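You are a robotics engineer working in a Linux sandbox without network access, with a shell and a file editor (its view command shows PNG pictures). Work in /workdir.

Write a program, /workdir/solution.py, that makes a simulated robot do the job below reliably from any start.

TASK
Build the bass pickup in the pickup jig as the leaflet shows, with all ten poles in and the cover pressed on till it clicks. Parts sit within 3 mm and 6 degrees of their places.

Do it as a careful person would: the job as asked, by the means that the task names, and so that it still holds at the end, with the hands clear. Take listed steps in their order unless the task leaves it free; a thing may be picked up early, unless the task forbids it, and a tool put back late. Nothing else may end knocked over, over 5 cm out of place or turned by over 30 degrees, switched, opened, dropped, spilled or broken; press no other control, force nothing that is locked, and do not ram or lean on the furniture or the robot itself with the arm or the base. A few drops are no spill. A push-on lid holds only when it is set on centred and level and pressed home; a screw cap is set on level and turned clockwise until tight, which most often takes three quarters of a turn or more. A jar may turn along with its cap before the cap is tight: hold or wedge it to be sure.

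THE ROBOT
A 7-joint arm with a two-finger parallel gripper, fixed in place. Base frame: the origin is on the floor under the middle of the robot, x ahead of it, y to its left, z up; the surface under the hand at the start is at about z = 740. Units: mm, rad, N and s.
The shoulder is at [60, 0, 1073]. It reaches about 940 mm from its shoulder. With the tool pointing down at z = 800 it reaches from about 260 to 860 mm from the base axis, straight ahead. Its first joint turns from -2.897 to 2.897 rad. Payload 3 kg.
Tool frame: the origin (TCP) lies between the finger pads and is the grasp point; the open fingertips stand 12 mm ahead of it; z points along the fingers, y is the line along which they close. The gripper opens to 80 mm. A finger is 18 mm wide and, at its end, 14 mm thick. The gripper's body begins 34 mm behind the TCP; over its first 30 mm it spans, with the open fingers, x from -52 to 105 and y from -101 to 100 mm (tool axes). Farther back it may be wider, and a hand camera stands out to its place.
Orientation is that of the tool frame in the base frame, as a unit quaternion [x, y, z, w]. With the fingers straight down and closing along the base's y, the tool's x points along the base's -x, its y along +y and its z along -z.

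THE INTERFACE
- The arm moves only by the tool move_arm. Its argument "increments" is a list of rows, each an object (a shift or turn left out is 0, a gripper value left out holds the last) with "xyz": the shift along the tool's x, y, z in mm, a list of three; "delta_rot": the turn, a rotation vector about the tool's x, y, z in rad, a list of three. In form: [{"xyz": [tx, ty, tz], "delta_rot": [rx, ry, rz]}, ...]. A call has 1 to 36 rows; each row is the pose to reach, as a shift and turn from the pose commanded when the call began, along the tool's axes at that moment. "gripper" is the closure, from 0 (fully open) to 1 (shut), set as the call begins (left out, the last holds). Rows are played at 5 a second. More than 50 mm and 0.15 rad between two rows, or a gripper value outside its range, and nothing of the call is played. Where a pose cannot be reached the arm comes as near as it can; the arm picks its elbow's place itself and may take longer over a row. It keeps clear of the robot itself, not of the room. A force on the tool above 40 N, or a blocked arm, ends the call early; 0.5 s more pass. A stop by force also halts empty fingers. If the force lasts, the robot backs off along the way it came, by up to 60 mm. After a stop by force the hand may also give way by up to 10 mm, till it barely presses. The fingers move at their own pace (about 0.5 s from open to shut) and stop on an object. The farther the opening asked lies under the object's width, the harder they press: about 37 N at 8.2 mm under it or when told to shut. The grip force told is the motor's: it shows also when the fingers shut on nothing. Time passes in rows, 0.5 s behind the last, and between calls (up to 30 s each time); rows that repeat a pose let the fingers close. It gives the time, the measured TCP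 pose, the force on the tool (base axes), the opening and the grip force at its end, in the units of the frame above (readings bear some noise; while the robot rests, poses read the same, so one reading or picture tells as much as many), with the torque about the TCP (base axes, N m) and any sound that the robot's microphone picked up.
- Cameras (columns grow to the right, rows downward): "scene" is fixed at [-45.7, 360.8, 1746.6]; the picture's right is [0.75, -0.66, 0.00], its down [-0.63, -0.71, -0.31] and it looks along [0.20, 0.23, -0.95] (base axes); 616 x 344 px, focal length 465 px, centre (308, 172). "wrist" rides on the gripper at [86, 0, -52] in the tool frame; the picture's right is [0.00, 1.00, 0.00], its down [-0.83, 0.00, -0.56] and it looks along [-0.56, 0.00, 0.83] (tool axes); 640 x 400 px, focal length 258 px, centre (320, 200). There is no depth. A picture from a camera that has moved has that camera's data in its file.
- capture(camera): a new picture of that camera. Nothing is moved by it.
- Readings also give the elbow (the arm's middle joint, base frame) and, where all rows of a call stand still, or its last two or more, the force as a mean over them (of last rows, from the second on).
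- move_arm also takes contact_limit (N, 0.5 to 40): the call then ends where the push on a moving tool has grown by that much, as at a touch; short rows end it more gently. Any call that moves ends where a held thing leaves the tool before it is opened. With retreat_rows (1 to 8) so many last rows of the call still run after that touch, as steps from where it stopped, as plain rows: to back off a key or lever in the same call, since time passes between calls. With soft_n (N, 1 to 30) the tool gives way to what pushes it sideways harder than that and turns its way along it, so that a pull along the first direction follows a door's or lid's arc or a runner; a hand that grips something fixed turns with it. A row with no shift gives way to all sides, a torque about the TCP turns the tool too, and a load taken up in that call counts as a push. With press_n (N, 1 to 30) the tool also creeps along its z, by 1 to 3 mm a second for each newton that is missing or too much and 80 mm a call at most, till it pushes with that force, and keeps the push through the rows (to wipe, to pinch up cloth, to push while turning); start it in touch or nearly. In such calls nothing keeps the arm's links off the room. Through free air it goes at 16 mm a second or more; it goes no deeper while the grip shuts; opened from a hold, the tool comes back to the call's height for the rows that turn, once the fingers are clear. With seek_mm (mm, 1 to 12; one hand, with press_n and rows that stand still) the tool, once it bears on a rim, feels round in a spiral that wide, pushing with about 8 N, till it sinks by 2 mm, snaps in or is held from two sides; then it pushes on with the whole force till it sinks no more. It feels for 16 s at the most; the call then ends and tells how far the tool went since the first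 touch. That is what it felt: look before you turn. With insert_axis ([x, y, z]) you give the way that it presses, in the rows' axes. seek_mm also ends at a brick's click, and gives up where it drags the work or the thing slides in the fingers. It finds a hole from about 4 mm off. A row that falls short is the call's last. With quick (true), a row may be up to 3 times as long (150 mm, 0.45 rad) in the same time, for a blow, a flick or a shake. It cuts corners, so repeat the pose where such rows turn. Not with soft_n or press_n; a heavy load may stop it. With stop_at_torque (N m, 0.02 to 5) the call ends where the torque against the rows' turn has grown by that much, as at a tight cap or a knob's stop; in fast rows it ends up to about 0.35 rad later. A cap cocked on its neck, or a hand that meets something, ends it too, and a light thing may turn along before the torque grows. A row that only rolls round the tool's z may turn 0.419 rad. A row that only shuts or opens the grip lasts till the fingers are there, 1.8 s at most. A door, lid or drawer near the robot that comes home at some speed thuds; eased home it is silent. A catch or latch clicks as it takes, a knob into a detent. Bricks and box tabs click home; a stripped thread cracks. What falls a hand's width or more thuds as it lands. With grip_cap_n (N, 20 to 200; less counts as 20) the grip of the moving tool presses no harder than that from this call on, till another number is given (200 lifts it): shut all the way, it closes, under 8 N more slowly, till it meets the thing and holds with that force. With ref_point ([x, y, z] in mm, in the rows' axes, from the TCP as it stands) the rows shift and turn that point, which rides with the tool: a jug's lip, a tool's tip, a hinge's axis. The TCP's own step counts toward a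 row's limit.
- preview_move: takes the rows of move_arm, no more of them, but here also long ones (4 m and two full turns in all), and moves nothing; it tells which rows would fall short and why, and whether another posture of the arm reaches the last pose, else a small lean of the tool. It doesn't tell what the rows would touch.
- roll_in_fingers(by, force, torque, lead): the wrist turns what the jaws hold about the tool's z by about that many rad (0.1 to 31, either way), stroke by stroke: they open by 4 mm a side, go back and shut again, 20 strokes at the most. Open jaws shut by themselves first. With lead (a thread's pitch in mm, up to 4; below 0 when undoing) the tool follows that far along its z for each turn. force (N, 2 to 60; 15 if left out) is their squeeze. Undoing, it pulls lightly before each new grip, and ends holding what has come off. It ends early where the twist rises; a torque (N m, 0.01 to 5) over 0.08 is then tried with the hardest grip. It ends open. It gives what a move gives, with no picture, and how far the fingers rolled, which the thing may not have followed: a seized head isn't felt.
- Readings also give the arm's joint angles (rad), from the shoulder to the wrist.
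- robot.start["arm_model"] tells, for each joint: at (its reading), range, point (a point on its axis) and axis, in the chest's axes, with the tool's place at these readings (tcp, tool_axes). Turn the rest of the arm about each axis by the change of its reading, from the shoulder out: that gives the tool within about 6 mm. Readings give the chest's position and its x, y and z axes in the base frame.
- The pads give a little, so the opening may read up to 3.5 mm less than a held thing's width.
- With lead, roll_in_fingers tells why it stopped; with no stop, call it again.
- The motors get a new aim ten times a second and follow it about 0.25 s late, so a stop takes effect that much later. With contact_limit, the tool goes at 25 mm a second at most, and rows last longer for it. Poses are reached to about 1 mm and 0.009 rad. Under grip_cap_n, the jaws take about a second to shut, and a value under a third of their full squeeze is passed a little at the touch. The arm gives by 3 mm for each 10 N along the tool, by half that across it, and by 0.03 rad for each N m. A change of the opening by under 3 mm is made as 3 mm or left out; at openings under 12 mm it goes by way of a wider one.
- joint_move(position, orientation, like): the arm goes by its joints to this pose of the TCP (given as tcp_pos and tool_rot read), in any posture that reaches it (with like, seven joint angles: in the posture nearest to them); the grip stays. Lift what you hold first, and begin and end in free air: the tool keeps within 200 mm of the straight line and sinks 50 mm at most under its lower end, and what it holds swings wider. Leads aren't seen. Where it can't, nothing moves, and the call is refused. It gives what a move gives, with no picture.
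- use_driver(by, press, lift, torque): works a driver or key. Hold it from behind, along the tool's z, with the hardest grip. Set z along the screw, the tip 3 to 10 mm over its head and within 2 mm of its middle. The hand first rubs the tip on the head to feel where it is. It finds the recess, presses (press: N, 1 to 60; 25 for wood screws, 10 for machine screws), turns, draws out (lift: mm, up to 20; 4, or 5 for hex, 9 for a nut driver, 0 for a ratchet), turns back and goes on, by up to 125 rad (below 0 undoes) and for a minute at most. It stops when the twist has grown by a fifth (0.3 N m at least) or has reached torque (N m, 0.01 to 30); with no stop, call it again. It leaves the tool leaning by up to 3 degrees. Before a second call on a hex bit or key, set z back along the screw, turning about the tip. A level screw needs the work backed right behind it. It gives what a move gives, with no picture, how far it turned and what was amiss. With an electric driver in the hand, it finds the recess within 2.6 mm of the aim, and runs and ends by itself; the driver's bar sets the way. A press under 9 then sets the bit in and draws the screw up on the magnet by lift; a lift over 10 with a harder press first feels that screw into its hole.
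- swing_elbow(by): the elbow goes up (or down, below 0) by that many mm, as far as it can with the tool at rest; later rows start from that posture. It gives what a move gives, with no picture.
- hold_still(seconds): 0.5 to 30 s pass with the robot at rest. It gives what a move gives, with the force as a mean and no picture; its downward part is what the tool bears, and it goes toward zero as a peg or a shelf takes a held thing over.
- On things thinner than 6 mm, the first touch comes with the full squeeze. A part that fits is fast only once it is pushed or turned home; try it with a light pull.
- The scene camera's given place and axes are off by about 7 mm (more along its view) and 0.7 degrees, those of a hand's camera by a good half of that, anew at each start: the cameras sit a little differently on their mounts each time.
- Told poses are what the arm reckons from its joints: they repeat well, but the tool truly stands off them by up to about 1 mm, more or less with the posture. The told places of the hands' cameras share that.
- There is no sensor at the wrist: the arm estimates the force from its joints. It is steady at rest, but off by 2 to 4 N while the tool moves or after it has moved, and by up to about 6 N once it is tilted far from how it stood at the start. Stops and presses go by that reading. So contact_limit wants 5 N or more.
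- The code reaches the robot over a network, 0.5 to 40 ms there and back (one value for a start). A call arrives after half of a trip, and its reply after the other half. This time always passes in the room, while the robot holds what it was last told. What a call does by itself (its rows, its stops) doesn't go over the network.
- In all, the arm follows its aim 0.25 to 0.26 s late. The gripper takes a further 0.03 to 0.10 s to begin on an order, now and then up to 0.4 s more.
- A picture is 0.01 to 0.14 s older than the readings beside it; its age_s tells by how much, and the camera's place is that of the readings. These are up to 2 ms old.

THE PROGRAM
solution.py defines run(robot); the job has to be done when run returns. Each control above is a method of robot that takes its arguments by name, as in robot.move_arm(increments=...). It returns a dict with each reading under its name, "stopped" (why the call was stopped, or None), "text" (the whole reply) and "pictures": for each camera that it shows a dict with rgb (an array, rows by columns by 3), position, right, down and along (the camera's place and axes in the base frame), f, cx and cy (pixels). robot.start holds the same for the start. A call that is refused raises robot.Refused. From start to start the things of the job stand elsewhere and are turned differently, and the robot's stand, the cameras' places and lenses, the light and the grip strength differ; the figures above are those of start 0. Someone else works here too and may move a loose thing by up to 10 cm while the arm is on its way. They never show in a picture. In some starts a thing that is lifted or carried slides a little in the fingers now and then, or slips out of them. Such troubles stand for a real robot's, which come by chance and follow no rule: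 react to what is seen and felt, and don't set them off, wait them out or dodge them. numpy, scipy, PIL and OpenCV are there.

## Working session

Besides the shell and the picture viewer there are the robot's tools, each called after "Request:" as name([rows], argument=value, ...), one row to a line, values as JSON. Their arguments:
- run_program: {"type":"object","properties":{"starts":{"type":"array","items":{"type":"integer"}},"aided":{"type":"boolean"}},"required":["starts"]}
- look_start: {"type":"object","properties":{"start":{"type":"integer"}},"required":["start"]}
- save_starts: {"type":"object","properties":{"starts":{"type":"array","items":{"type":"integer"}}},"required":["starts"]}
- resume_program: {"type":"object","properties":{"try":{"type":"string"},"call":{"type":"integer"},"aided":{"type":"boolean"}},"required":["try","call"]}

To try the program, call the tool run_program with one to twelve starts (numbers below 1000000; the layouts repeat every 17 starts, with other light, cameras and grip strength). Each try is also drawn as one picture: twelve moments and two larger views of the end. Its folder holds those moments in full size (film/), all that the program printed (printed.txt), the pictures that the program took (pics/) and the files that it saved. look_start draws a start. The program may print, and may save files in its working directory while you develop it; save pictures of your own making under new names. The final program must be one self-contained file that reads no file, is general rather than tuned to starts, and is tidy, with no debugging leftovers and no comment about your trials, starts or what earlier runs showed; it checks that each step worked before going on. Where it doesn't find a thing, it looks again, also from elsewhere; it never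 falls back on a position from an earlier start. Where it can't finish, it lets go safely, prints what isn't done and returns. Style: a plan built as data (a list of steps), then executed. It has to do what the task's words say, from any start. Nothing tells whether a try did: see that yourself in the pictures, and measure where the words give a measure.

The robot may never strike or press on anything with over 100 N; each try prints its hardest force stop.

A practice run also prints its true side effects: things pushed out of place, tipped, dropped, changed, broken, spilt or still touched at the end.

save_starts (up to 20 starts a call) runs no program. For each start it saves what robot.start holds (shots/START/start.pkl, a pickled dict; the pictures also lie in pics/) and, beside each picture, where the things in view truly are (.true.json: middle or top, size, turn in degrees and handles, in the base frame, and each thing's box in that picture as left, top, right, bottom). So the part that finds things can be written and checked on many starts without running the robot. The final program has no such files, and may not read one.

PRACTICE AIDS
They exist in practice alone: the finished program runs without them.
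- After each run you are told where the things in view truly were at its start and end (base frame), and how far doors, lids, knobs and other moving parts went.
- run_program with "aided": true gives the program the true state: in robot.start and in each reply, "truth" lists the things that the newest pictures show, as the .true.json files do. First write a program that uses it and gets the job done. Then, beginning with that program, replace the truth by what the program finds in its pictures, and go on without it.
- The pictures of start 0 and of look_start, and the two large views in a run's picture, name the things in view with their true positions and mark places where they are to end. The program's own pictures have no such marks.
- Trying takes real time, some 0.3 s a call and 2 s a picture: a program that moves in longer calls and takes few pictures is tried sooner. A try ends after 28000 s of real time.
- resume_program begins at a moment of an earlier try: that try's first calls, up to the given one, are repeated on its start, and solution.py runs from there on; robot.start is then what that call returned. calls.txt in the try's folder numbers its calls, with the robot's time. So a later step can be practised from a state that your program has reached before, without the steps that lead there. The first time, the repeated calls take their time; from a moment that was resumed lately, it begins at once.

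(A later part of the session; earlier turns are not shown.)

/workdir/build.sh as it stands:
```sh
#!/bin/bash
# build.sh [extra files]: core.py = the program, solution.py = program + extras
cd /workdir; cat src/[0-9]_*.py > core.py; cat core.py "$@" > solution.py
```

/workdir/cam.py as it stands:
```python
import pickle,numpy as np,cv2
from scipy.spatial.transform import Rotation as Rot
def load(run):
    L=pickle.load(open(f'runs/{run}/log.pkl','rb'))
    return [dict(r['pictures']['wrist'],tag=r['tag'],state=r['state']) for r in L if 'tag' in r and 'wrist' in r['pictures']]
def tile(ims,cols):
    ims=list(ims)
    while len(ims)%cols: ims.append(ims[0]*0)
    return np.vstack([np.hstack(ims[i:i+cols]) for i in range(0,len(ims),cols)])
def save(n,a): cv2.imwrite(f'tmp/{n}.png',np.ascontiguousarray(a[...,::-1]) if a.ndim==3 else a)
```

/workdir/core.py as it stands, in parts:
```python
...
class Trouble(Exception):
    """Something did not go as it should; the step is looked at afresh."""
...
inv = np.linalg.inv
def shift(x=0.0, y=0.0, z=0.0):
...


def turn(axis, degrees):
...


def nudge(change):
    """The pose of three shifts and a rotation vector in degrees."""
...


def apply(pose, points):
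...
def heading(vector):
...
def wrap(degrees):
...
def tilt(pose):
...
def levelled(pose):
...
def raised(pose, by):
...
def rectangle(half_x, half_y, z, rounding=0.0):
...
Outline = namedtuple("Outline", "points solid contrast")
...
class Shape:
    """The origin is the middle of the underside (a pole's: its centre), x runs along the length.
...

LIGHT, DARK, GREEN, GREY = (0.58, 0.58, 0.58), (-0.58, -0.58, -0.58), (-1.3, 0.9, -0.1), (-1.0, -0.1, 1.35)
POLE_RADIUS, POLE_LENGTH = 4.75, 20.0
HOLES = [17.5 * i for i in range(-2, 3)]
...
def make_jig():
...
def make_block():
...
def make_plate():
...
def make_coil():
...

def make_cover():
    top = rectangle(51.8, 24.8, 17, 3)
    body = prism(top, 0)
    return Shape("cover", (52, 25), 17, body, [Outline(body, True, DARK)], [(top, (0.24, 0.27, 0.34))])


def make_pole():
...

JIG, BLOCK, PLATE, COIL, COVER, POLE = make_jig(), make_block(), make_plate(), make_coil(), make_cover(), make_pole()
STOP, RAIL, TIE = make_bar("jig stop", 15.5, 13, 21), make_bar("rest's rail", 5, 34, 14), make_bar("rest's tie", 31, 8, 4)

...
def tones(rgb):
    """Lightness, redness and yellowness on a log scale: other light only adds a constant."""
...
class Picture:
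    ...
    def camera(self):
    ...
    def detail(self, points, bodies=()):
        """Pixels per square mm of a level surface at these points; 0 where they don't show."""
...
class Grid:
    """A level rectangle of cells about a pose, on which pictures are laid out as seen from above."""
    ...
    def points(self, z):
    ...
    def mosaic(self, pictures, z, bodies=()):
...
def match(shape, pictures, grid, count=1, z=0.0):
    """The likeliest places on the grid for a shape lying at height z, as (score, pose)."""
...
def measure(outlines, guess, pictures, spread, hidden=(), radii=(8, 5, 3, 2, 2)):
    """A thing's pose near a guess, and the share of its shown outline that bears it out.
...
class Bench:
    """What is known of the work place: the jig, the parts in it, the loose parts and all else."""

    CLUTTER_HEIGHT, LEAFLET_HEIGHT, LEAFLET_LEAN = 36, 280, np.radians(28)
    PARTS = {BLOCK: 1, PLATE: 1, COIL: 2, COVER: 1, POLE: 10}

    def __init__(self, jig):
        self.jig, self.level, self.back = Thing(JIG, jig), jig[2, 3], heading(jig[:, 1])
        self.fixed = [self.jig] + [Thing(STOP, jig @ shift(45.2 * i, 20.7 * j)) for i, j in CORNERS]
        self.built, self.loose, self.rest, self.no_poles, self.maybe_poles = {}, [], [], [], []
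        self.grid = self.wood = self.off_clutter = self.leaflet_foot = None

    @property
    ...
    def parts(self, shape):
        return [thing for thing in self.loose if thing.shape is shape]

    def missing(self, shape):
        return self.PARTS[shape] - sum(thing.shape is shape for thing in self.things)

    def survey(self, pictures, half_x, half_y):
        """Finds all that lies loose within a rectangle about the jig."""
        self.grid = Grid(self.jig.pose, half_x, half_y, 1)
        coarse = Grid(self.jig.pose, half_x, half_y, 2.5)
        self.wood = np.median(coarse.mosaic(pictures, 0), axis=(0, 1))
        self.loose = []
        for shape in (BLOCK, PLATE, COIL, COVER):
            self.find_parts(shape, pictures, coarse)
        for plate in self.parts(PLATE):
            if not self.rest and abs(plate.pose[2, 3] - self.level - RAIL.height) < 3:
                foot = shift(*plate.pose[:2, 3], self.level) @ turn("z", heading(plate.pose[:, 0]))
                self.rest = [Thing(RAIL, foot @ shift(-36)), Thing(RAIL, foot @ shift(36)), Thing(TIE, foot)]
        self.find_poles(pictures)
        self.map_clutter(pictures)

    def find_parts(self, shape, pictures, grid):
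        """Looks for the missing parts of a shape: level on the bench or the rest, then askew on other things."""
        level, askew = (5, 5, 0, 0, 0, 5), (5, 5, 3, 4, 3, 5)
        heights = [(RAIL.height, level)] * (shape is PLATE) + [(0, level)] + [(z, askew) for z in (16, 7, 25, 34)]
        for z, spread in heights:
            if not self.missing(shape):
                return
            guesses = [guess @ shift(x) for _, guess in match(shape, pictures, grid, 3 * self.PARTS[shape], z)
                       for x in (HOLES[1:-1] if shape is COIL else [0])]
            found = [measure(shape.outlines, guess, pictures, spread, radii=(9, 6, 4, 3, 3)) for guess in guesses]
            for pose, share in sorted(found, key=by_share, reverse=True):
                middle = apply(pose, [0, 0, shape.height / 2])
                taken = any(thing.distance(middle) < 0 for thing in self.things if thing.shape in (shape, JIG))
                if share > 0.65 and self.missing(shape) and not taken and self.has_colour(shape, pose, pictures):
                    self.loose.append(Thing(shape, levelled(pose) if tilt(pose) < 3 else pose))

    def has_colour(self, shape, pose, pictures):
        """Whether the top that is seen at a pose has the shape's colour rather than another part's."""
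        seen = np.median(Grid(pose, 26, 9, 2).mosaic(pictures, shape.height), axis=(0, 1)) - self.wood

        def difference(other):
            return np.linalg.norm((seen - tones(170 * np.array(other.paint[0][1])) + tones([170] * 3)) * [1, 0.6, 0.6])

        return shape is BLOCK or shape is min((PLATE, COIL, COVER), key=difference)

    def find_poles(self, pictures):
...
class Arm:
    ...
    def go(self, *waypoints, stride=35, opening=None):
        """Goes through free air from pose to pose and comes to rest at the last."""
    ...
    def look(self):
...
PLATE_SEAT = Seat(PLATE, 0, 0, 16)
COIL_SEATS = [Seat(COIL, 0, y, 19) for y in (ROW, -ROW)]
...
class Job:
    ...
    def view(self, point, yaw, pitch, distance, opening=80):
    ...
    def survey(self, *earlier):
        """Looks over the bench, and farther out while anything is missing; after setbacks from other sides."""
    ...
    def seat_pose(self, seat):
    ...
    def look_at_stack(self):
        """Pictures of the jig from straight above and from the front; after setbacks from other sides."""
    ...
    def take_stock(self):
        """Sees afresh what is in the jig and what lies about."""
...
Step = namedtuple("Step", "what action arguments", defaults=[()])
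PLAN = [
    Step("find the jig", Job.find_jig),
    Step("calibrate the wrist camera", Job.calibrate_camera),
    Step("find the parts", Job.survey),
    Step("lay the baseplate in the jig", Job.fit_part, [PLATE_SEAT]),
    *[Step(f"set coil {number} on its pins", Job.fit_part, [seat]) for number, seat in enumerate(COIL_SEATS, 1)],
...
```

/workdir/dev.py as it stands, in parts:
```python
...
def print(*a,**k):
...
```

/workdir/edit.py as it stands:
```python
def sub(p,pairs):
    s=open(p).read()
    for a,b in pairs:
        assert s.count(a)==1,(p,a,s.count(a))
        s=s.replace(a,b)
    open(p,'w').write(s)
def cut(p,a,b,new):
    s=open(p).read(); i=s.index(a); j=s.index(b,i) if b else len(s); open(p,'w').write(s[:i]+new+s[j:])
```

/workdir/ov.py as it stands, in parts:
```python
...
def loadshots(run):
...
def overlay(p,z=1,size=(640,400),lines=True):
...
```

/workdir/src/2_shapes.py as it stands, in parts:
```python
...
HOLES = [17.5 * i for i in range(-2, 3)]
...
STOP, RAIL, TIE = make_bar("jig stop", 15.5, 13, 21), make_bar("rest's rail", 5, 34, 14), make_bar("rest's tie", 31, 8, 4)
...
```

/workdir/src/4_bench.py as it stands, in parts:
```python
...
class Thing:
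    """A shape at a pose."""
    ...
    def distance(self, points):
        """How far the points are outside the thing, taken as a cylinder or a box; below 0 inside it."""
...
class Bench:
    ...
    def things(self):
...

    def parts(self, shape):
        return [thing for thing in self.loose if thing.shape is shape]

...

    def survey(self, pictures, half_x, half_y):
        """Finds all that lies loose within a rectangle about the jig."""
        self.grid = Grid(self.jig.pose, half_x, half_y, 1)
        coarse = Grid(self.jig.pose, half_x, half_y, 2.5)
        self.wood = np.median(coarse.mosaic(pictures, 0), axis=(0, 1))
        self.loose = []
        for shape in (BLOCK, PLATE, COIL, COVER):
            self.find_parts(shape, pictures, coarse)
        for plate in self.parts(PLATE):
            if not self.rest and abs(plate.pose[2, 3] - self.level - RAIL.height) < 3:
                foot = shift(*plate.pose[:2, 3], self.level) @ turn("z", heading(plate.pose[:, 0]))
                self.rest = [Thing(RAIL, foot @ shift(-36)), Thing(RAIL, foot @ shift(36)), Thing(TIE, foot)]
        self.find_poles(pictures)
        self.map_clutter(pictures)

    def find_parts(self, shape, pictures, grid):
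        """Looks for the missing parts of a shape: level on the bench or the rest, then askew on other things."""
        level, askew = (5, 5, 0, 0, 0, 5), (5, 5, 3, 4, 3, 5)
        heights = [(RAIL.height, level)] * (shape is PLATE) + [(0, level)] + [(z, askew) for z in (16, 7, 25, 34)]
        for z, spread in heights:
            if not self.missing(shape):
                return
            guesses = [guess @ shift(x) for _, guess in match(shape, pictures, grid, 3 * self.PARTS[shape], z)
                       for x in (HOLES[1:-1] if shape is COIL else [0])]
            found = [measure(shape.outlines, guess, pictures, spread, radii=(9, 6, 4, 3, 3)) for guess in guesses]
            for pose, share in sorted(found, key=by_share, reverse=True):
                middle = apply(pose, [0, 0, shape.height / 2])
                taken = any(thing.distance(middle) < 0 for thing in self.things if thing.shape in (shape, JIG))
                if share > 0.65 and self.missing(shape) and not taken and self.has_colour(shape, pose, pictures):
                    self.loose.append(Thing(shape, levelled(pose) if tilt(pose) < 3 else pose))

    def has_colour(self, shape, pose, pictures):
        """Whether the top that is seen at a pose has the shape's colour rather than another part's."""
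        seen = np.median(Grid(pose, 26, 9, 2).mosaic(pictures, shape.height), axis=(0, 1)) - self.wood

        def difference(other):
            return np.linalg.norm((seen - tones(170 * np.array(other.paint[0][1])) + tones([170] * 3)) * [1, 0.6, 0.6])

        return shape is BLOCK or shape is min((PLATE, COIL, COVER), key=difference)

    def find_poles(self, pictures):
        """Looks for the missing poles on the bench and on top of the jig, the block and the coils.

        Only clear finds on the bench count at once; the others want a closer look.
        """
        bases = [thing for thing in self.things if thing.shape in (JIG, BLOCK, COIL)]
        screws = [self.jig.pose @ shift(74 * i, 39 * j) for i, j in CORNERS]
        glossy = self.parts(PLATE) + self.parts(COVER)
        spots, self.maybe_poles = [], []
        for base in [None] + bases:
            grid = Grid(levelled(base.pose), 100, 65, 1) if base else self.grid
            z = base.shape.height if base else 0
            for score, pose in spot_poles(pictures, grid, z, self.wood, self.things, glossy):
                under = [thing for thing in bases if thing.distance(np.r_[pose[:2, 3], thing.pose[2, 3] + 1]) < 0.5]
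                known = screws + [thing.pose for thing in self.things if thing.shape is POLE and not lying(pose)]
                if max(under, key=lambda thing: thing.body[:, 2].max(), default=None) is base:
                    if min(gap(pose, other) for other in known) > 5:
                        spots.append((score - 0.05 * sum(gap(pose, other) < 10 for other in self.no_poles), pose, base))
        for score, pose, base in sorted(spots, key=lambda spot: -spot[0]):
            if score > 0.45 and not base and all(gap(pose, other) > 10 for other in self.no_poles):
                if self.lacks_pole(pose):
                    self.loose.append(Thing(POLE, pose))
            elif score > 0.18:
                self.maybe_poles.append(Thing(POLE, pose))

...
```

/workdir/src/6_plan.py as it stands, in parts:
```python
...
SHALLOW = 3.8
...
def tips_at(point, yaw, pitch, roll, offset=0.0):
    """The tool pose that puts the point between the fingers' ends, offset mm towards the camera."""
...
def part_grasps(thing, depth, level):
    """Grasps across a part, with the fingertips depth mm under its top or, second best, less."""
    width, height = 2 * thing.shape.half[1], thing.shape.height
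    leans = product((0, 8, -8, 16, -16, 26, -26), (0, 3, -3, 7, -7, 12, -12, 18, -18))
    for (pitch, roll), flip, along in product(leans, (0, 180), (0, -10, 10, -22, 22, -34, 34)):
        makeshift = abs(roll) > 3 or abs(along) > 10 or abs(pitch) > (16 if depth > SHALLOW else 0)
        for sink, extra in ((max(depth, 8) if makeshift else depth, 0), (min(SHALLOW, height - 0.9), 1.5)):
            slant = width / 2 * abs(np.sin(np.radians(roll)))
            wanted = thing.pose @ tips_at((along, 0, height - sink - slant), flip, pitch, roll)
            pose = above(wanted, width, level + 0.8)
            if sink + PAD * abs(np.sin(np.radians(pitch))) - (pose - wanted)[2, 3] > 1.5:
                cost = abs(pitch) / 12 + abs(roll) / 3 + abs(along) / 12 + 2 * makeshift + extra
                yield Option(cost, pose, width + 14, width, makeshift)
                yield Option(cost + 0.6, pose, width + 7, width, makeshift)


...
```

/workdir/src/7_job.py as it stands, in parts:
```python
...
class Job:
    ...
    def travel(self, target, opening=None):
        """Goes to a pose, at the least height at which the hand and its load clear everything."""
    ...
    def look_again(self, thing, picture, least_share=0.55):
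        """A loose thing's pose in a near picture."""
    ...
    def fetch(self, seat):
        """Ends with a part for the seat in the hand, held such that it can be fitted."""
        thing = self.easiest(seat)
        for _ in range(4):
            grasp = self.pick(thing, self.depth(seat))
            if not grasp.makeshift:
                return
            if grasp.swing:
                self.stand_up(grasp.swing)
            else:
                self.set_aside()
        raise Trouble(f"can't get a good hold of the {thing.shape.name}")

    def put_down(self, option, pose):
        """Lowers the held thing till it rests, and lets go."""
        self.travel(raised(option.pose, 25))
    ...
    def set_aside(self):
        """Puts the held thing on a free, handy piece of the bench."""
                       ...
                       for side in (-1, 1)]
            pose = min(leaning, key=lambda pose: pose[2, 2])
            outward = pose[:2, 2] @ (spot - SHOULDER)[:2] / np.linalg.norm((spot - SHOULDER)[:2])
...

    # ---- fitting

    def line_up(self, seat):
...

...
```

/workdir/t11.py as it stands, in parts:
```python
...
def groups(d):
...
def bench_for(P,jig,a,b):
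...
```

```bash
cd /workdir && cat > t14.py <<'E'
from t11 import *
from cam import tile,save
ims=[]
for run,gi in (('021_start57',3),('021_start59',4)):
    P,jig,G=groups('runs/'+run); a,b=G[gi]; print(G)
    ims+=[P[a].raw[::-1,::-1],P[a+1].raw[::-1,::-1]]
    t=[x for x in P[a].truth+P[a+1].truth+P[a+3].truth+P[a+4].truth if 'coil' in x['name']]; print(t[:4])
    ims.append(P[a+3].raw[::-1,::-1] if run.endswith('57') else P[a+4].raw[::-1,::-1])
save('a',tile(ims,3))
E
python t14.py; grep -E "FAULT|PRINT" runs/021_start57/log.txt | head -5;  grep -E "FAULT|PRINT" runs/021_start59/log.txt | head -8
```

```text
[(17, 27), (28, 38), (108, 118), (177, 187)]
[{'name': 'wound bass coil', 'centre': [520.0, 390.0, 772.0], 'size': [98.0, 22.0, 15.0], 'yaw': 130.0, 'tilt': 90, 'foot_top_z': [758.0, 786.0]}, {'name': 'wound bass coil', 'centre': [543.0, 401.0, 766.0], 'size': [98.0, 22.0, 15.0], 'yaw': 135.0, 'tilt': 0, 'foot_top_z': [759.0, 774.0]}, {'name': 'wound bass coil', 'centre': [520.0, 390.0, 772.0], 'size': [98.0, 22.0, 15.0], 'yaw': 130.0, 'tilt': 90, 'foot_top_z': [758.0, 786.0]}, {'name': 'wound bass coil', 'centre': [543.0, 401.0, 766.0], 'size': [98.0, 22.0, 15.0], 'yaw': 135.0, 'tilt': 0, 'foot_top_z': [759.0, 774.0]}]
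[  74.7]   FAULT drop baseplate [509.9 479.5 792.3] yaw128 p-0.1 r-0.2
[  76.2] PRINT lay the baseplate in the jig: the part slipped out of the fingers
[ 134.7] PRINT lay the baseplate in the jig: the fingers closed to 23.5 mm instead of 50
[ 273.5]   FAULT drop coil [507.  378.5 808.7] yaw135 p-0.2 r-6.2
[ 275.0] PRINT set coil 2 on its pins: the part slipped out of the fingers
[  76.8]   FAULT drop baseplate [ 631.  -109.3  797. ] yaw87 p15.9 r-3.1
[  78.3] PRINT lay the baseplate in the jig: the part slipped out of the fingers
[ 134.9]   FAULT drop baseplate [633.8 -97.4 795.8] yaw-94 p0.0 r-0.2
[ 136.2] PRINT lay the baseplate in the jig: the part slipped out of the fingers
[ 219.0]   FAULT drop coil [ 578.1 -116.5  800.1] yaw-74 p-0.1 r-0.1
[ 220.6] PRINT set coil 1 on its pins: the part slipped out of the fingers
[ 340.7] PRINT set coil 2 on its pins: no loose coil is to be seen
[ 415.1] PRINT set coil 2 on its pins: no loose coil is to be seenTraceback (most recent call last):
  File "/workdir/t14.py", line 5, in <module>
    P,jig,G=groups('runs/'+run); a,b=G[gi]; print(G)
                                     ~^^^^
IndexError: list index out of range
```

View /workdir/tmp/a.png

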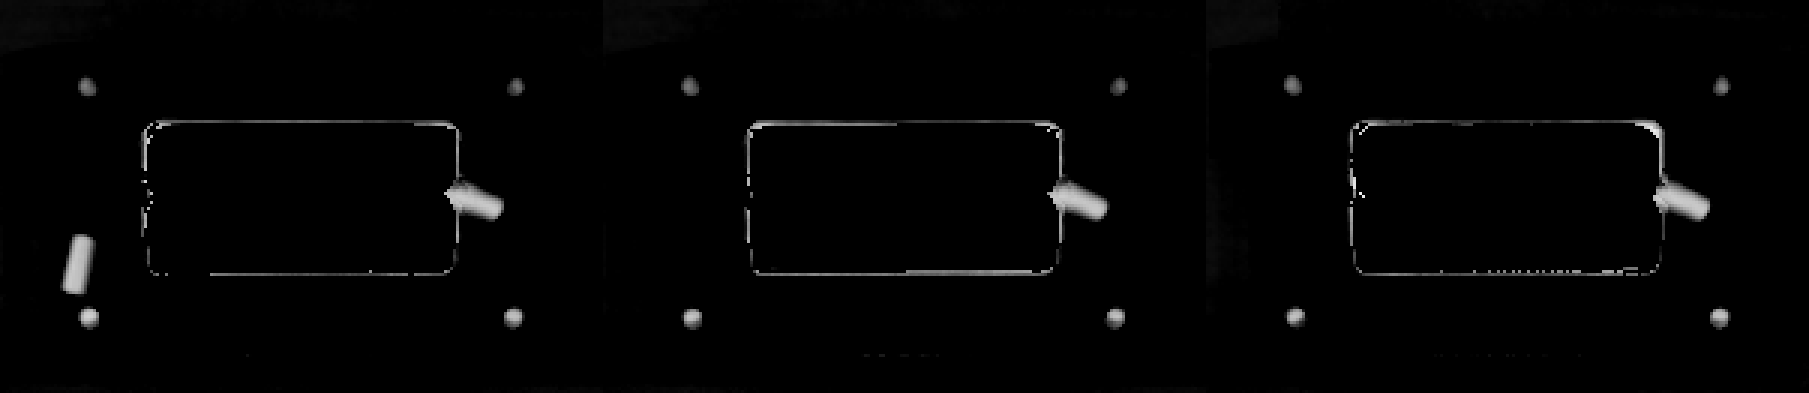

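```bash
cd /workdir && cat > t14.py <<'E'
from t11 import *
from cam import tile,save
ims=[]
for run,t0 in (('021_start57',45),('021_start59',50)):
    P=loadshots(run)
    idx=[n for n in range(t0,len(P)) if abs(np.linalg.norm(P[n].camera[:2,3]-P[3].camera[:2,3]))<120 and P[n].camera[2,3]<925 and P[n].who=='view'][:3]
    print(idx,[x for x in P[idx[0]].truth if 'coil' in x['name']])
    ims+=[P[n].raw[::-1,::-1] for n in idx]
save('a',tile(ims,3))
E
python t14.py
```

```text
[47, 48, 51] [{'name': 'wound bass coil', 'centre': [377.0, 348.0, 747.0], 'size': [98.0, 22.0, 15.0], 'yaw': 135.0, 'tilt': 0, 'foot_top_z': [740.0, 755.0]}, {'name': 'wound bass coil', 'centre': [542.0, 400.0, 766.0], 'size': [98.0, 22.0, 15.0], 'yaw': 135.0, 'tilt': 0, 'foot_top_z': [759.0, 774.0]}]
[68, 69, 70] [{'name': 'wound bass coil', 'centre': [532.0, -132.0, 760.0], 'size': [98.0, 22.0, 15.0], 'yaw': -44.0, 'tilt': 101, 'foot_top_z': [739.0, 782.0]}, {'name': 'wound bass coil', 'centre': [617.0, -100.0, 766.0], 'size': [98.0, 22.0, 15.0], 'yaw': -90.0, 'tilt': 0, 'foot_top_z': [759.0, 774.0]}]
```

View /workdir/tmp/a.png

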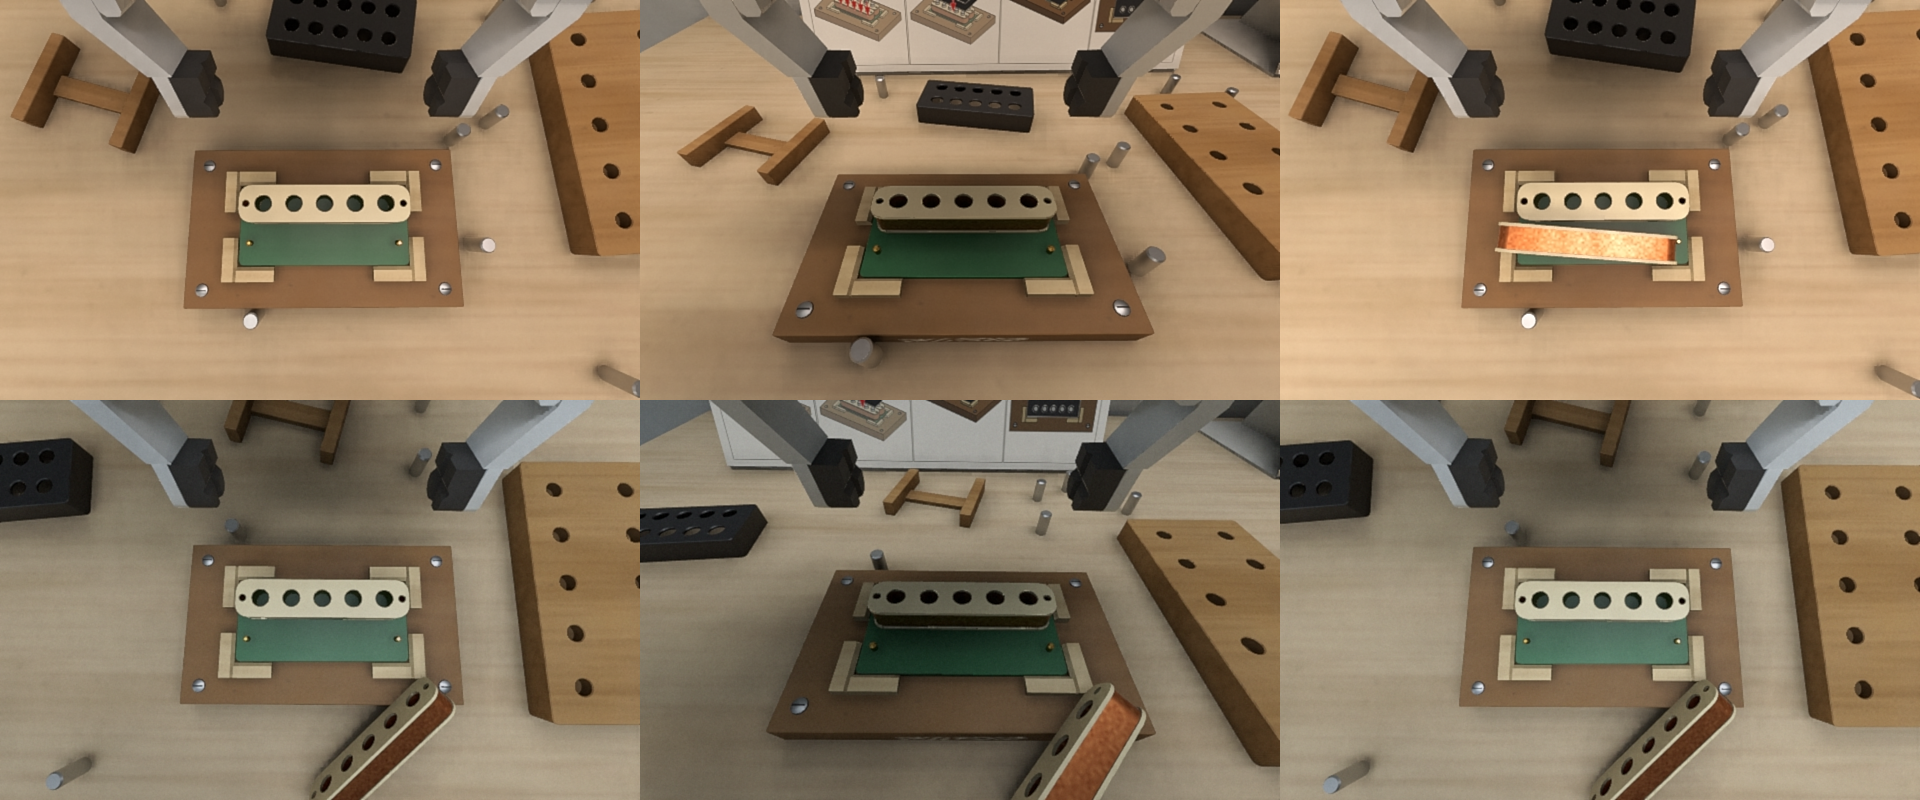

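```bash
cd /workdir && cp -r src src_021 && python - <<'E'
from edit import *
sub('src/2_shapes.py',[
('''LIGHT, DARK, GREEN, GREY = (0.58, 0.58, 0.58), (-0.58, -0.58, -0.58), (-1.3, 0.9, -0.1), (-1.0, -0.1, 1.35)
''','''LIGHT, DARK = (0.58, 0.58, 0.58), (-0.58, -0.58, -0.58)
GREEN, GREY, COPPER = (-1.3, 0.9, -0.1), (-1.0, -0.1, 1.35), (1.1, -0.8, -0.6)
'''),
('''def make_cover():''','''def make_fallen_coil():
    """A coil that lies on its side, the winding facing up."""
    on_side = shift(0, 7.5, 11) @ turn("x", 90)
    body = apply(on_side, make_coil().body)
    rim = rectangle(48, 10.3, 1.3, 8)[:8]
    winding = apply(on_side, np.vstack([rim, rim[::-1] + [0, 0, 12.4]]))
    paint = [(winding, (0.85, 0.5, 0.36))]
    return Shape("coil", (49, 7.5), 22, body, [Outline(winding, False, COPPER), Outline(body, True, None)], paint)


def make_cover():'''),
('''JIG, BLOCK, PLATE, COIL, COVER, POLE = make_jig(), make_block(), make_plate(), make_coil(), make_cover(), make_pole()
''','''JIG, BLOCK, PLATE, COVER, POLE = make_jig(), make_block(), make_plate(), make_cover(), make_pole()
COIL, FALLEN_COIL = make_coil(), make_fallen_coil()
''')])
sub('src/4_bench.py',[
('PARTS = {BLOCK: 1, PLATE: 1, COIL: 2, COVER: 1, POLE: 10}','PARTS = {BLOCK: 1, PLATE: 1, COIL: 2, FALLEN_COIL: 2, COVER: 1, POLE: 10}'),
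('return [thing for thing in self.loose if thing.shape is shape]','return [thing for thing in self.loose if thing.shape.name == shape.name]'),
('sum(thing.shape is shape for thing in self.things)','sum(thing.shape.name == shape.name for thing in self.things)'),
('for shape in (BLOCK, PLATE, COIL, COVER):','for shape in (BLOCK, PLATE, COIL, FALLEN_COIL, COVER):'),
('if thing.shape in (shape, JIG))','if thing.shape.name in (shape.name, JIG.name))'),
('''        return shape is BLOCK or shape is min((PLATE, COIL, COVER), key=difference)
''','''        rivals = {BLOCK: [BLOCK], FALLEN_COIL: [FALLEN_COIL, COIL, BLOCK, JIG]}.get(shape, [PLATE, COIL, COVER])
        return shape is min(rivals, key=difference)
'''),
('Grid(pose, 26, 9, 2)','Grid(pose, 26, min(shape.half[1] - 2, 9), 2)'),
])
E
./build.sh; cat > t15.py <<'E'
"""offline: fallen coils, true and false"""
from t11 import *
import core
def job(d):
    P,jig,G=groups(d); res=[]
    log=open(d+'/log.txt').read()
    sets=[(7,15)]+G[:3]
    if d.endswith('021_start57'): sets=[(51,61),(51,70),(70,80),(89,99),(108,118)]
    if d.endswith('021_start59'): sets=[(49,59),(70,80),(89,99),(108,118)]
    for a,b in sets:
        bench,loose=bench_for(P,jig,a,b); bench.PARTS=dict(Bench.PARTS); bench.PARTS[FALLEN_COIL]=3
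        bench.find_poles=lambda p:0; bench.map_clutter=lambda p:0
        near=[]
        m0=core.measure
        def m(o,*x,**k):
            r=m0(o,*x,**k)
            if o is FALLEN_COIL.outlines: near.append(r)
            return r
        core.measure=m; bench.survey(P[a:b],440,320); core.measure=m0
        f=[t for t in bench.loose if t.shape is FALLEN_COIL]
        col=[r for r in near if bench.has_colour(FALLEN_COIL,r[0],P[a:b])]
        tr={(tuple(x['centre']),x['tilt'],x['yaw']) for p in P[a:b] for x in p.truth or [] if 'coil' in x['name'] and x.get('tilt',0)>30}
        res.append(f"{d[5:]} {a}-{b} best {max([r[1] for r in near],default=0):.2f} coloured {max([r[1] for r in col],default=0):.2f} {[(apply(t.pose,[0,0,11]).round(),round(heading(t.pose[:,0])),round(tilt(t.pose))) for t in f]} {tr or ''}")
    return res
if __name__=='__main__':
    cv2.setNumThreads(1)
    ds=sorted(sum([glob.glob(f'runs/{a}*') for a in sys.argv[1:]],[]))
    with Pool(2) as p:
        for r in p.map(job,ds,1): print('\n'.join(r))
E
time python t15.py 021_start57 021_start59 021_start51 021_start62 021_start60 021_start58
```

```text
021_start51 7-15 best 0.52 coloured 0.00 [] 
021_start51 17-27 best 0.51 coloured 0.00 [] 
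021_start51 44-54 best 0.58 coloured 0.00 [] 
021_start51 72-82 best 0.59 coloured 0.00 [] 
021_start57 51-61 best 0.91 coloured 0.00 [] {((520.0, 390.0, 772.0), 90, 130.0)}
021_start57 51-70 best 0.93 coloured 0.00 [] {((520.0, 390.0, 772.0), 90, 130.0)}
021_start57 70-80 best 0.92 coloured 0.00 [] {((520.0, 390.0, 772.0), 90, 130.0)}
021_start57 89-99 best 0.90 coloured 0.00 [] {((520.0, 390.0, 772.0), 90, 130.0)}
021_start57 108-118 best 0.89 coloured 0.00 [] {((520.0, 390.0, 772.0), 90, 130.0)}
021_start58 7-15 best 0.58 coloured 0.00 [] 
021_start58 17-27 best 0.56 coloured 0.00 [] 
021_start58 30-40 best 0.60 coloured 0.00 [] 
021_start58 73-83 best 0.59 coloured 0.00 [] 
021_start59 49-59 best 0.58 coloured 0.00 [] {((532.0, -132.0, 760.0), 101, -44.0)}
021_start59 70-80 best 0.66 coloured 0.66 [(array([ 543., -142.,  762.]), -45, 17)] {((532.0, -132.0, 760.0), 101, -44.0)}
021_start59 89-99 best 0.64 coloured 0.56 [] {((532.0, -132.0, 760.0), 101, -44.0)}
021_start59 108-118 best 0.68 coloured 0.68 [(array([ 530., -134.,  760.]), -43, 9)] {((532.0, -132.0, 760.0), 101, -44.0)}
021_start60 7-15 best 0.57 coloured 0.00 [] 
021_start60 16-26 best 0.53 coloured 0.00 [] 
021_start60 27-37 best 0.52 coloured 0.00 [] 
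021_start60 50-60 best 0.52 coloured 0.00 [] 
021_start62 7-15 best 0.59 coloured 0.00 [] 
021_start62 28-38 best 0.59 coloured 0.00 [] 
021_start62 53-63 best 0.62 coloured 0.00 [] 
021_start62 66-76 best 0.52 coloured 0.00 [] 
real	3m26.467s
user	5m42.046s
sys	0m31.528s
```

```bash
cd /workdir && cat > t16.py <<'E'
from t11 import *
from cam import tile,save
ims=[]
for run,(a,b),c,yaw,roll,pitch in (('021_start57',(51,61),(520,390,772),130,0,0),('021_start59',(70,80),(532,-132,760),-44,0,0),('021_start59',(89,99),(532,-132,760),-44,0,0)):
    P,jig,G=groups('runs/'+run); pics=P[a:b]
    wood=np.median(Grid(jig,440,320,2.5).mosaic(pics,0),axis=(0,1))
    best=max((measure(FALLEN_COIL.outlines,shift(*c)@turn('z',yaw)@turn('y',q)@turn('x',r)@shift(z=-11),pics,(3,3,2,4,3,3),radii=(6,4,3,3)) for q in(-12,0,12) for r in(-11,0,11)),key=by_share)
    pose=best[0]; print(run,best[1],apply(pose,[0,0,11]).round(1),Rotation.from_matrix(pose[:3,:3]).as_euler('ZYX',True).round())
    g=Grid(pose,26,5,2)
    print(' all',(np.median(g.mosaic(pics,22),axis=(0,1))-wood).round(2),[ (np.median(g.mosaic([p],22),axis=(0,1))-wood).round(2) for p in pics if p.detail(g.points(22)).min()>0])
    top=sorted(pics,key=lambda p:-p.detail(apply(pose,FALLEN_COIL.body)[None]).sum())[:3]
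    from ov import overlay
    for p in top:
        p.fits=[('x',[(o.points,o.solid) for o in FALLEN_COIL.outlines],pose,1)]; ims.append(overlay(p,2.5,size=(560,330)))
for s in (FALLEN_COIL,COIL,BLOCK,JIG): print(s.name,(tones(170*np.array(s.paint[0][1]))-tones([170]*3)).round(2))
save('a',tile(ims,3))
E
python t16.py
```

```text
021_start57 0.9073120494335737 [519.1 390.3 771.6] [130.  -4.   2.]
 all [-0.29  0.7   0.69] [array([0.33, 0.11, 0.35], dtype=float32), array([-0.85,  1.18,  0.96], dtype=float32), array([-0.62,  1.03,  0.72], dtype=float32), array([-0.69,  1.02,  0.79], dtype=float32), array([0.21, 0.48, 0.61], dtype=float32), array([0.03, 1.04, 0.82], dtype=float32)]
021_start59 0.880064829821718 [ 532.5 -132.3  758.9] [-44. -12.  13.]
 all [-0.49  1.06  0.81] [array([0.19, 0.68, 0.56], dtype=float32), array([0.26, 0.59, 0.52], dtype=float32), array([-0.24,  1.09,  0.79], dtype=float32)]
021_start59 0.8885191347753744 [ 532.5 -132.2  759.3] [-44. -12.  13.]
 all [-0.52  1.1   0.84] [array([-0.43,  0.98,  0.65], dtype=float32), array([0.04, 0.99, 0.81], dtype=float32), array([0.16, 0.82, 0.68], dtype=float32), array([-0.27,  1.09,  0.78], dtype=float32)]
coil [-0.57  1.46  0.87]
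coil [ 0.12 -0.2  -0.  ]
pole block [-0.43  0.58  0.88]
jig [-0.63  0.58  0.46]
```

View /workdir/tmp/a.png

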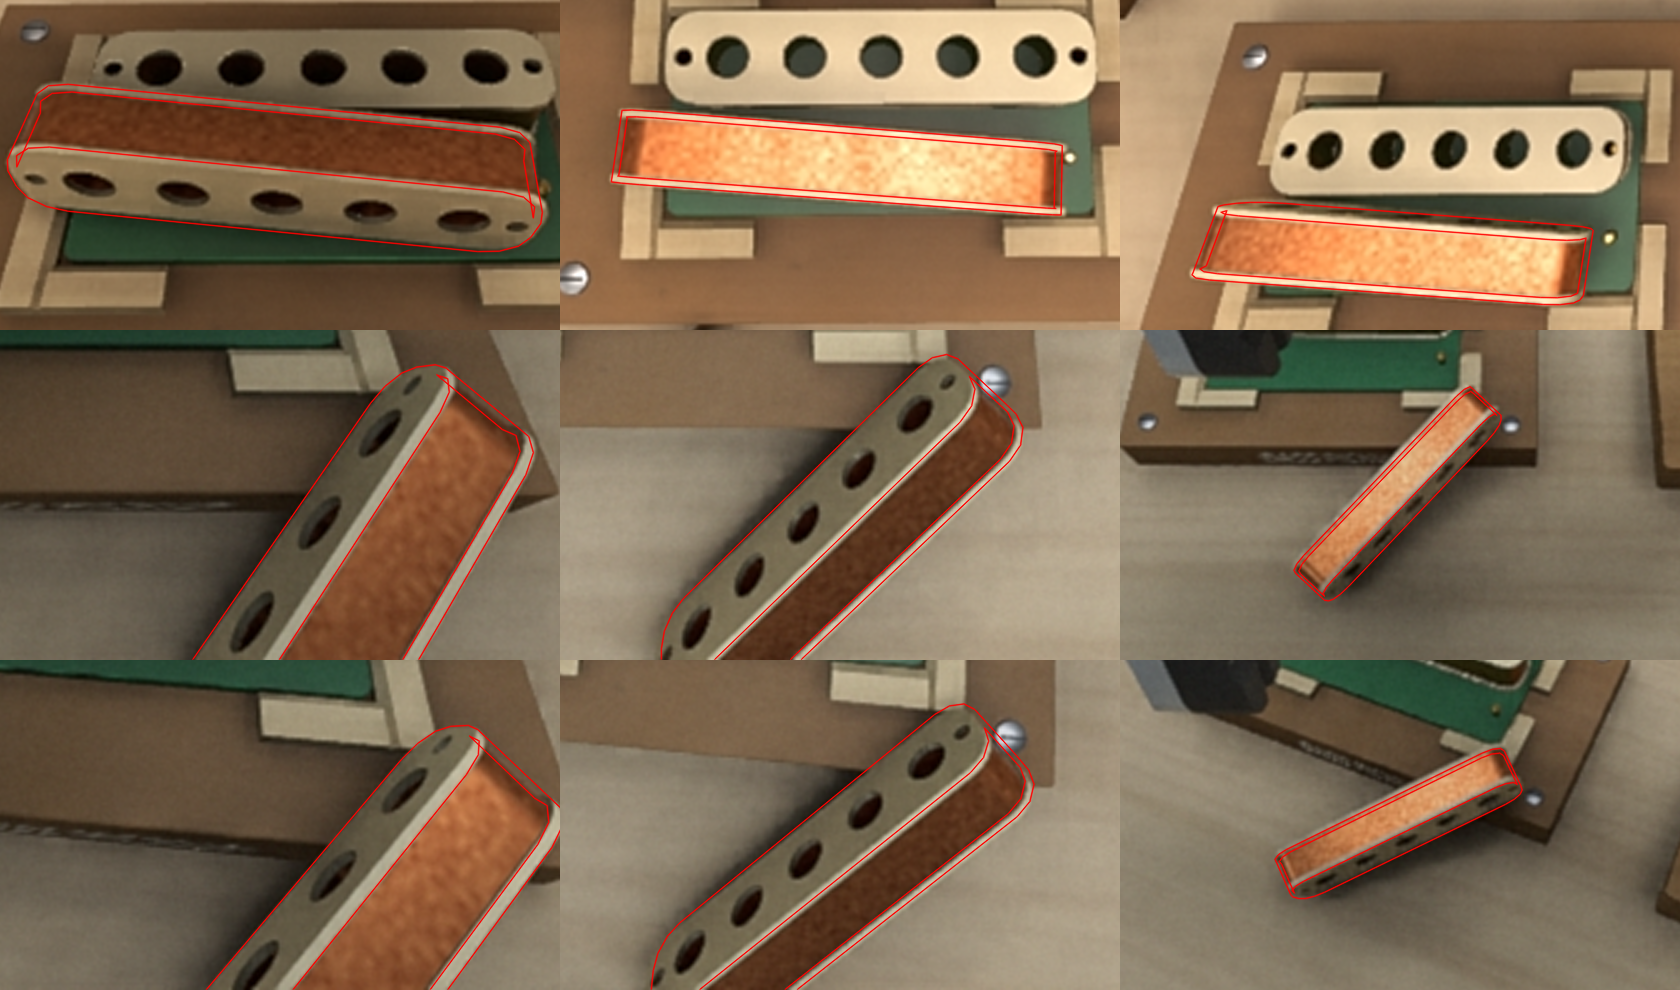

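```bash
cd /workdir && python - <<'E'
from edit import *
sub('src/2_shapes.py',[('(0.85, 0.5, 0.36)','(0.95, 0.65, 0.48)')])
cut('src/4_bench.py','    def find_parts(','    def find_poles(','''    def find_parts(self, shape, pictures, grid):
        """Looks for the missing parts of a shape: level on the bench or the rest, then askew on other things."""
        level, askew = ((5, 5, 0, 0, 0, 5), [0]), ((5, 5, 3, 4, 3, 5), [0, -12, 12])
        heights = [(RAIL.height, level)] * (shape is PLATE) + [(0, level)] + [(z, askew) for z in (16, 7, 25, 34)]
        for z, (spread, slopes) in heights:
            if not self.missing(shape):
                return
            guesses = [guess @ shift(x) @ turn("y", slope)
                       for _, guess in match(shape, pictures, grid, 3 * self.PARTS[shape], z)
                       for x, slope in product(HOLES[1:-1] if shape is COIL else [0], slopes)]
            found = [measure(shape.outlines, guess, pictures, spread, radii=(9, 6, 4, 3, 3)) for guess in guesses]
            for pose, share in sorted(found, key=by_share, reverse=True):
                middle = apply(pose, [0, 0, shape.height / 2])
                taken = any(thing.distance(middle) < 0 for thing in [self.jig] + self.all(shape))
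                sure = share > 0.75 if shape is FALLEN_COIL else share > 0.65 and self.has_colour(shape, pose, pictures)
                if sure and self.missing(shape) and not taken:
                    self.loose.append(Thing(shape, levelled(pose) if tilt(pose) < 3 else pose))

    def has_colour(self, shape, pose, pictures):
        """Whether the top that is seen at a pose has the shape's colour rather than another part's."""
        seen = np.median(Grid(pose, 26, 9, 2).mosaic(pictures, shape.height), axis=(0, 1)) - self.wood

        def difference(other):
            colour = tones(170 * np.array(other.paint[0][1])) - tones([170] * 3)
            return np.linalg.norm((seen - colour) * [1, 0.6, 0.6])

        return shape is BLOCK or shape is min((PLATE, COIL, COVER), key=difference)

''')
cut('src/4_bench.py','    def parts(self','    def survey(','''    def all(self, shape):
        return [thing for thing in self.things if thing.shape.name == shape.name]

    def parts(self, shape):
        return [thing for thing in self.all(shape) if thing in self.loose]

    def missing(self, shape):
        return self.PARTS[shape] - len(self.all(shape))

''')
sub('src/6_plan.py',[
('''        makeshift = abs(roll) > 3 or abs(along) > 10 or abs(pitch) > (16 if depth > SHALLOW else 0)
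''','''        makeshift = abs(roll) > 3 or abs(along) > 10 or abs(pitch) > (16 if depth > SHALLOW else 0)
        makeshift |= thing.shape is FALLEN_COIL
''')])
sub('src/7_job.py',[
('''            else:
                self.set_aside()
        raise Trouble(f"can't get a good hold''','''            else:
                self.set_aside()
            if thing.shape is FALLEN_COIL:
                self.roll_over(thing)
        raise Trouble(f"can't get a good hold'''),
('''    # ---- fitting
''','''    def roll_over(self, coil):
        """Tips a coil from its side onto its face: the pad of one finger rolls it over its far edge."""
        coil.pose = self.look_again(coil, self.arm.look())
        yaw, edge, across = heading(-self.arm.aim[:3, 0]), coil.pose @ shift(0, 7.5), coil.pose[:3, 1]
        touches = [apply(edge @ turn("x", -angle), [0, -15, 14 + angle / 10]) for angle in range(0, 56, 5)]
        poses = [tips_at(touch + 25 * across, yaw, 0, 0) for touch in touches]
        beside = shift(*-4 * across) @ poses[0]
        self.travel(raised(beside, 25), 50)
        self.arm.go(beside, stride=8)
        self.arm.go(*poses, stride=3)
        self.arm.go(raised(self.arm.aim, 30), stride=10)
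        coil.shape, coil.pose = COIL, edge @ shift(0, COIL.half[1])

    # ---- fitting
''')])
E
sed -i 's/def all(self, shape)/def every(self, shape)/; s/self\.all(shape)/self.every(shape)/g' src/4_bench.py
./build.sh; sed -i 's/^        col=.*/        col=[]/' t15.py; time python t15.py 021_start57 021_start59 021_start62 021_start58; grep -n "274\.\|275\.\|220\.\|221\." runs/021_start57/calls.txt runs/021_start59/calls.txt | cut -c1-150
```

```text
021_start57 51-61 best 0.91 coloured 0.00 [(array([520., 390., 771.]), 130, 4)] {((520.0, 390.0, 772.0), 90, 130.0)}
021_start57 51-70 best 0.93 coloured 0.00 [(array([520., 390., 771.]), 130, 4)] {((520.0, 390.0, 772.0), 90, 130.0)}
021_start57 70-80 best 0.92 coloured 0.00 [(array([520., 390., 771.]), 130, 5)] {((520.0, 390.0, 772.0), 90, 130.0)}
021_start57 89-99 best 0.90 coloured 0.00 [(array([519., 390., 771.]), 130, 4)] {((520.0, 390.0, 772.0), 90, 130.0)}
021_start57 108-118 best 0.90 coloured 0.00 [(array([520., 390., 771.]), 130, 4)] {((520.0, 390.0, 772.0), 90, 130.0)}
021_start58 7-15 best 0.58 coloured 0.00 [] 
021_start58 17-27 best 0.56 coloured 0.00 [] 
021_start58 30-40 best 0.60 coloured 0.00 [] 
021_start58 73-83 best 0.59 coloured 0.00 [] 
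021_start59 49-59 best 0.58 coloured 0.00 [] {((532.0, -132.0, 760.0), 101, -44.0)}
021_start59 70-80 best 0.59 coloured 0.00 [] {((532.0, -132.0, 760.0), 101, -44.0)}
021_start59 89-99 best 0.61 coloured 0.00 [] {((532.0, -132.0, 760.0), 101, -44.0)}
021_start59 108-118 best 0.71 coloured 0.00 [] {((532.0, -132.0, 760.0), 101, -44.0)}
021_start62 7-15 best 0.62 coloured 0.00 [] 
021_start62 28-38 best 0.64 coloured 0.00 [] 
021_start62 53-63 best 0.66 coloured 0.00 [] 
021_start62 66-76 best 0.54 coloured 0.00 [] 
runs/021_start57/calls.txt:115:115 220.2 s move_arm
runs/021_start57/calls.txt:116:116 221.8 s move_arm
runs/021_start57/calls.txt:147:147 275.0 s move_arm
runs/021_start59/calls.txt:122:122 220.6 s move_arm
runs/021_start59/calls.txt:123:123 221.9 s move_arm
runs/021_start59/calls.txt:151:151 275.7 s move_arm
runs/021_start59/calls.txt:152:152 275.7 s capture
real	3m1.596s
user	5m16.437s
sys	0m21.665s
```

```bash
cd /workdir && cat > t17.py <<'E'
from t11 import *
from cam import tile,save
P,jig,G=groups('runs/021_start59'); true=shift(532.5,-132.3,759)@turn('z',-44); ims=[]
for a,b in [(49,59),(70,80),(89,99)]:
    grid=Grid(jig,440,320,2.5)
    for z in (7,16):
        M=match(FALLEN_COIL,P[a:b],grid,6,z)
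        print(a,z,[(round(s,2),apply(inv(true),p[:3,3])[:2].round().tolist(),round(wrap(2*(heading(p[:,0])+44))/2)) for s,p in M])
    im=Grid(jig,200,150,1).mosaic(P[a:b],29); rgb=np.exp(im@inv(np.array([[1/3,3,0],[1/3,-3,3],[1/3,0,-3]])))-10
    ims.append(np.clip(rgb,0,255).astype(np.uint8)[::-1])
save('a',tile(ims,3))
E
python t17.py
```

```text
49 7 [(0.53, [298.0, 256.0], 46), (0.52, [123.0, 193.0], -50), (0.52, [287.0, 184.0], -46), (0.5, [289.0, 244.0], 46), (0.5, [105.0, -103.0], -46), (0.47, [113.0, 204.0], -50)]
49 16 [(0.51, [280.0, 177.0], -46), (0.49, [121.0, 188.0], -50), (0.47, [101.0, -107.0], -46), (0.47, [-41.0, 54.0], -42), (0.46, [64.0, 99.0], -46), (0.45, [75.0, 89.0], -46)]
70 7 [(0.66, [-0.0, -3.0], -2), (0.6, [14.0, -4.0], -2), (0.58, [-15.0, -3.0], 2), (0.52, [28.0, -4.0], -2), (0.52, [298.0, 256.0], 46), (0.5, [-29.0, -2.0], 2)]
70 16 [(0.51, [-2.0, -1.0], 2), (0.49, [97.0, -11.0], 42), (0.48, [282.0, 179.0], -46), (0.48, [12.0, -2.0], 2), (0.45, [103.0, -108.0], -46), (0.45, [-16.0, -1.0], 2)]
89 7 [(0.69, [-0.0, -3.0], -2), (0.62, [14.0, -4.0], -2), (0.62, [-15.0, -3.0], -2), (0.52, [28.0, -4.0], -2), (0.52, [-29.0, -2.0], 2), (0.51, [360.0, 187.0], 38)]
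89 16 [(0.56, [1.0, -1.0], 2), (0.53, [-13.0, -1.0], 2), (0.5, [342.0, 174.0], 34), (0.5, [105.0, -107.0], -46), (0.5, [16.0, -2.0], 2), (0.49, [93.0, -14.0], 42)]
```

View /workdir/tmp/a.png

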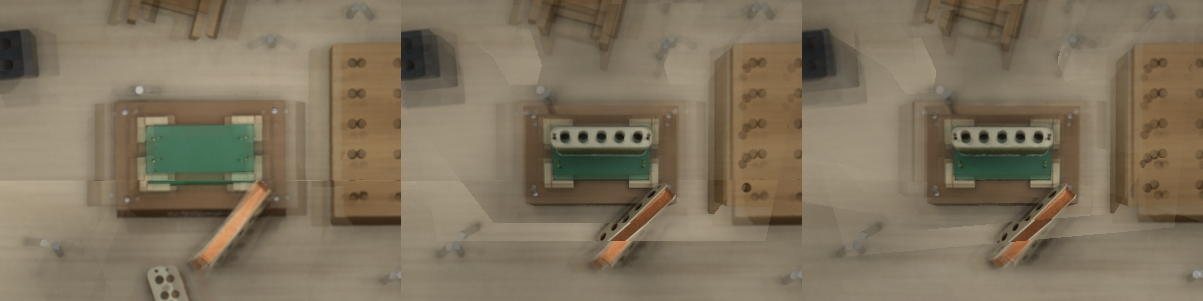

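```bash
cd /workdir && python - <<'E'
from edit import *
sub('src/4_bench.py',[
('''            guesses = [guess @ shift(x) @ turn("y", slope)
''','''            guesses = [guess @ nudge([x, 0, shape.height, roll, pitch, 0]) @ shift(z=-shape.height)
'''),
('for x, slope in product(HOLES[1:-1] if shape is COIL else [0], slopes)]','for x, roll, pitch in product(HOLES[1:-1] if shape is COIL else [0], slopes, slopes)]')])
E
./build.sh; sed -i 's/sets=\[(49,59),(70,80),(89,99),(108,118)\]/sets=[(68,78),(87,97),(106,116),(70,80)]/' t15.py; time python t15.py 021_start59 021_start62
```

```text
021_start59 68-78 best 0.85 coloured 0.00 [(array([ 532., -132.,  758.]), -45, 17)] {((532.0, -132.0, 760.0), 101, -44.0)}
021_start59 87-97 best 0.85 coloured 0.00 [(array([ 532., -132.,  758.]), -45, 17)] {((532.0, -132.0, 760.0), 101, -44.0)}
021_start59 106-116 best 0.87 coloured 0.00 [(array([ 532., -132.,  760.]), -44, 17)] {((532.0, -132.0, 760.0), 101, -44.0)}
021_start59 70-80 best 0.89 coloured 0.00 [(array([ 532., -132.,  759.]), -44, 18)] {((532.0, -132.0, 760.0), 101, -44.0)}
021_start62 7-15 best 0.66 coloured 0.00 [] 
021_start62 28-38 best 0.64 coloured 0.00 [] 
021_start62 53-63 best 0.65 coloured 0.00 [] 
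021_start62 66-76 best 0.56 coloured 0.00 [] 
real	2m57.781s
user	3m56.768s
sys	0m9.146s
```

```bash
cd /workdir && cat > resume.py <<'E'


# ======== development only: begin in the middle of the job
def _stock(job):
    job.arm.go(raised(job.arm.aim,30))
    pictures=job.look_at_stack(); job.bench.survey(pictures+[job.view(apply(job.bench.jig.pose,[x,-135,0]),job.bench.back,-15,250) for x in(-85,85)],200,200)
    job.bench.loose=[]; job.bench.rest=[]
    job.bench.built[PLATE_SEAT]=Thing(PLATE,job.seat_pose(PLATE_SEAT))
    job.take_stock()
    if all(s in job.bench.built for s in COIL_SEATS): job.take_stock()
PLAN[2]=Step('stock',_stock)
PLAN.insert(0,Step('up',lambda job:job.arm.go(raised(job.arm.aim,100))))
PLAN[:]=PLAN[:8]
E
./build.sh dev.py resume.py; sed -n 145,150p runs/021_start57/calls.txt; sed -n 120,125p runs/021_start59/calls.txt
```

```text
145 271.3 s preview_move
146 273.5 s move_arm
147 275.0 s move_arm
148 276.4 s move_arm
149 277.9 s move_arm
150 283.2 s move_arm
120 216.7 s preview_move
121 219.0 s move_arm
122 220.6 s move_arm
123 221.9 s move_arm
124 223.4 s move_arm
125 228.1 s move_arm
```

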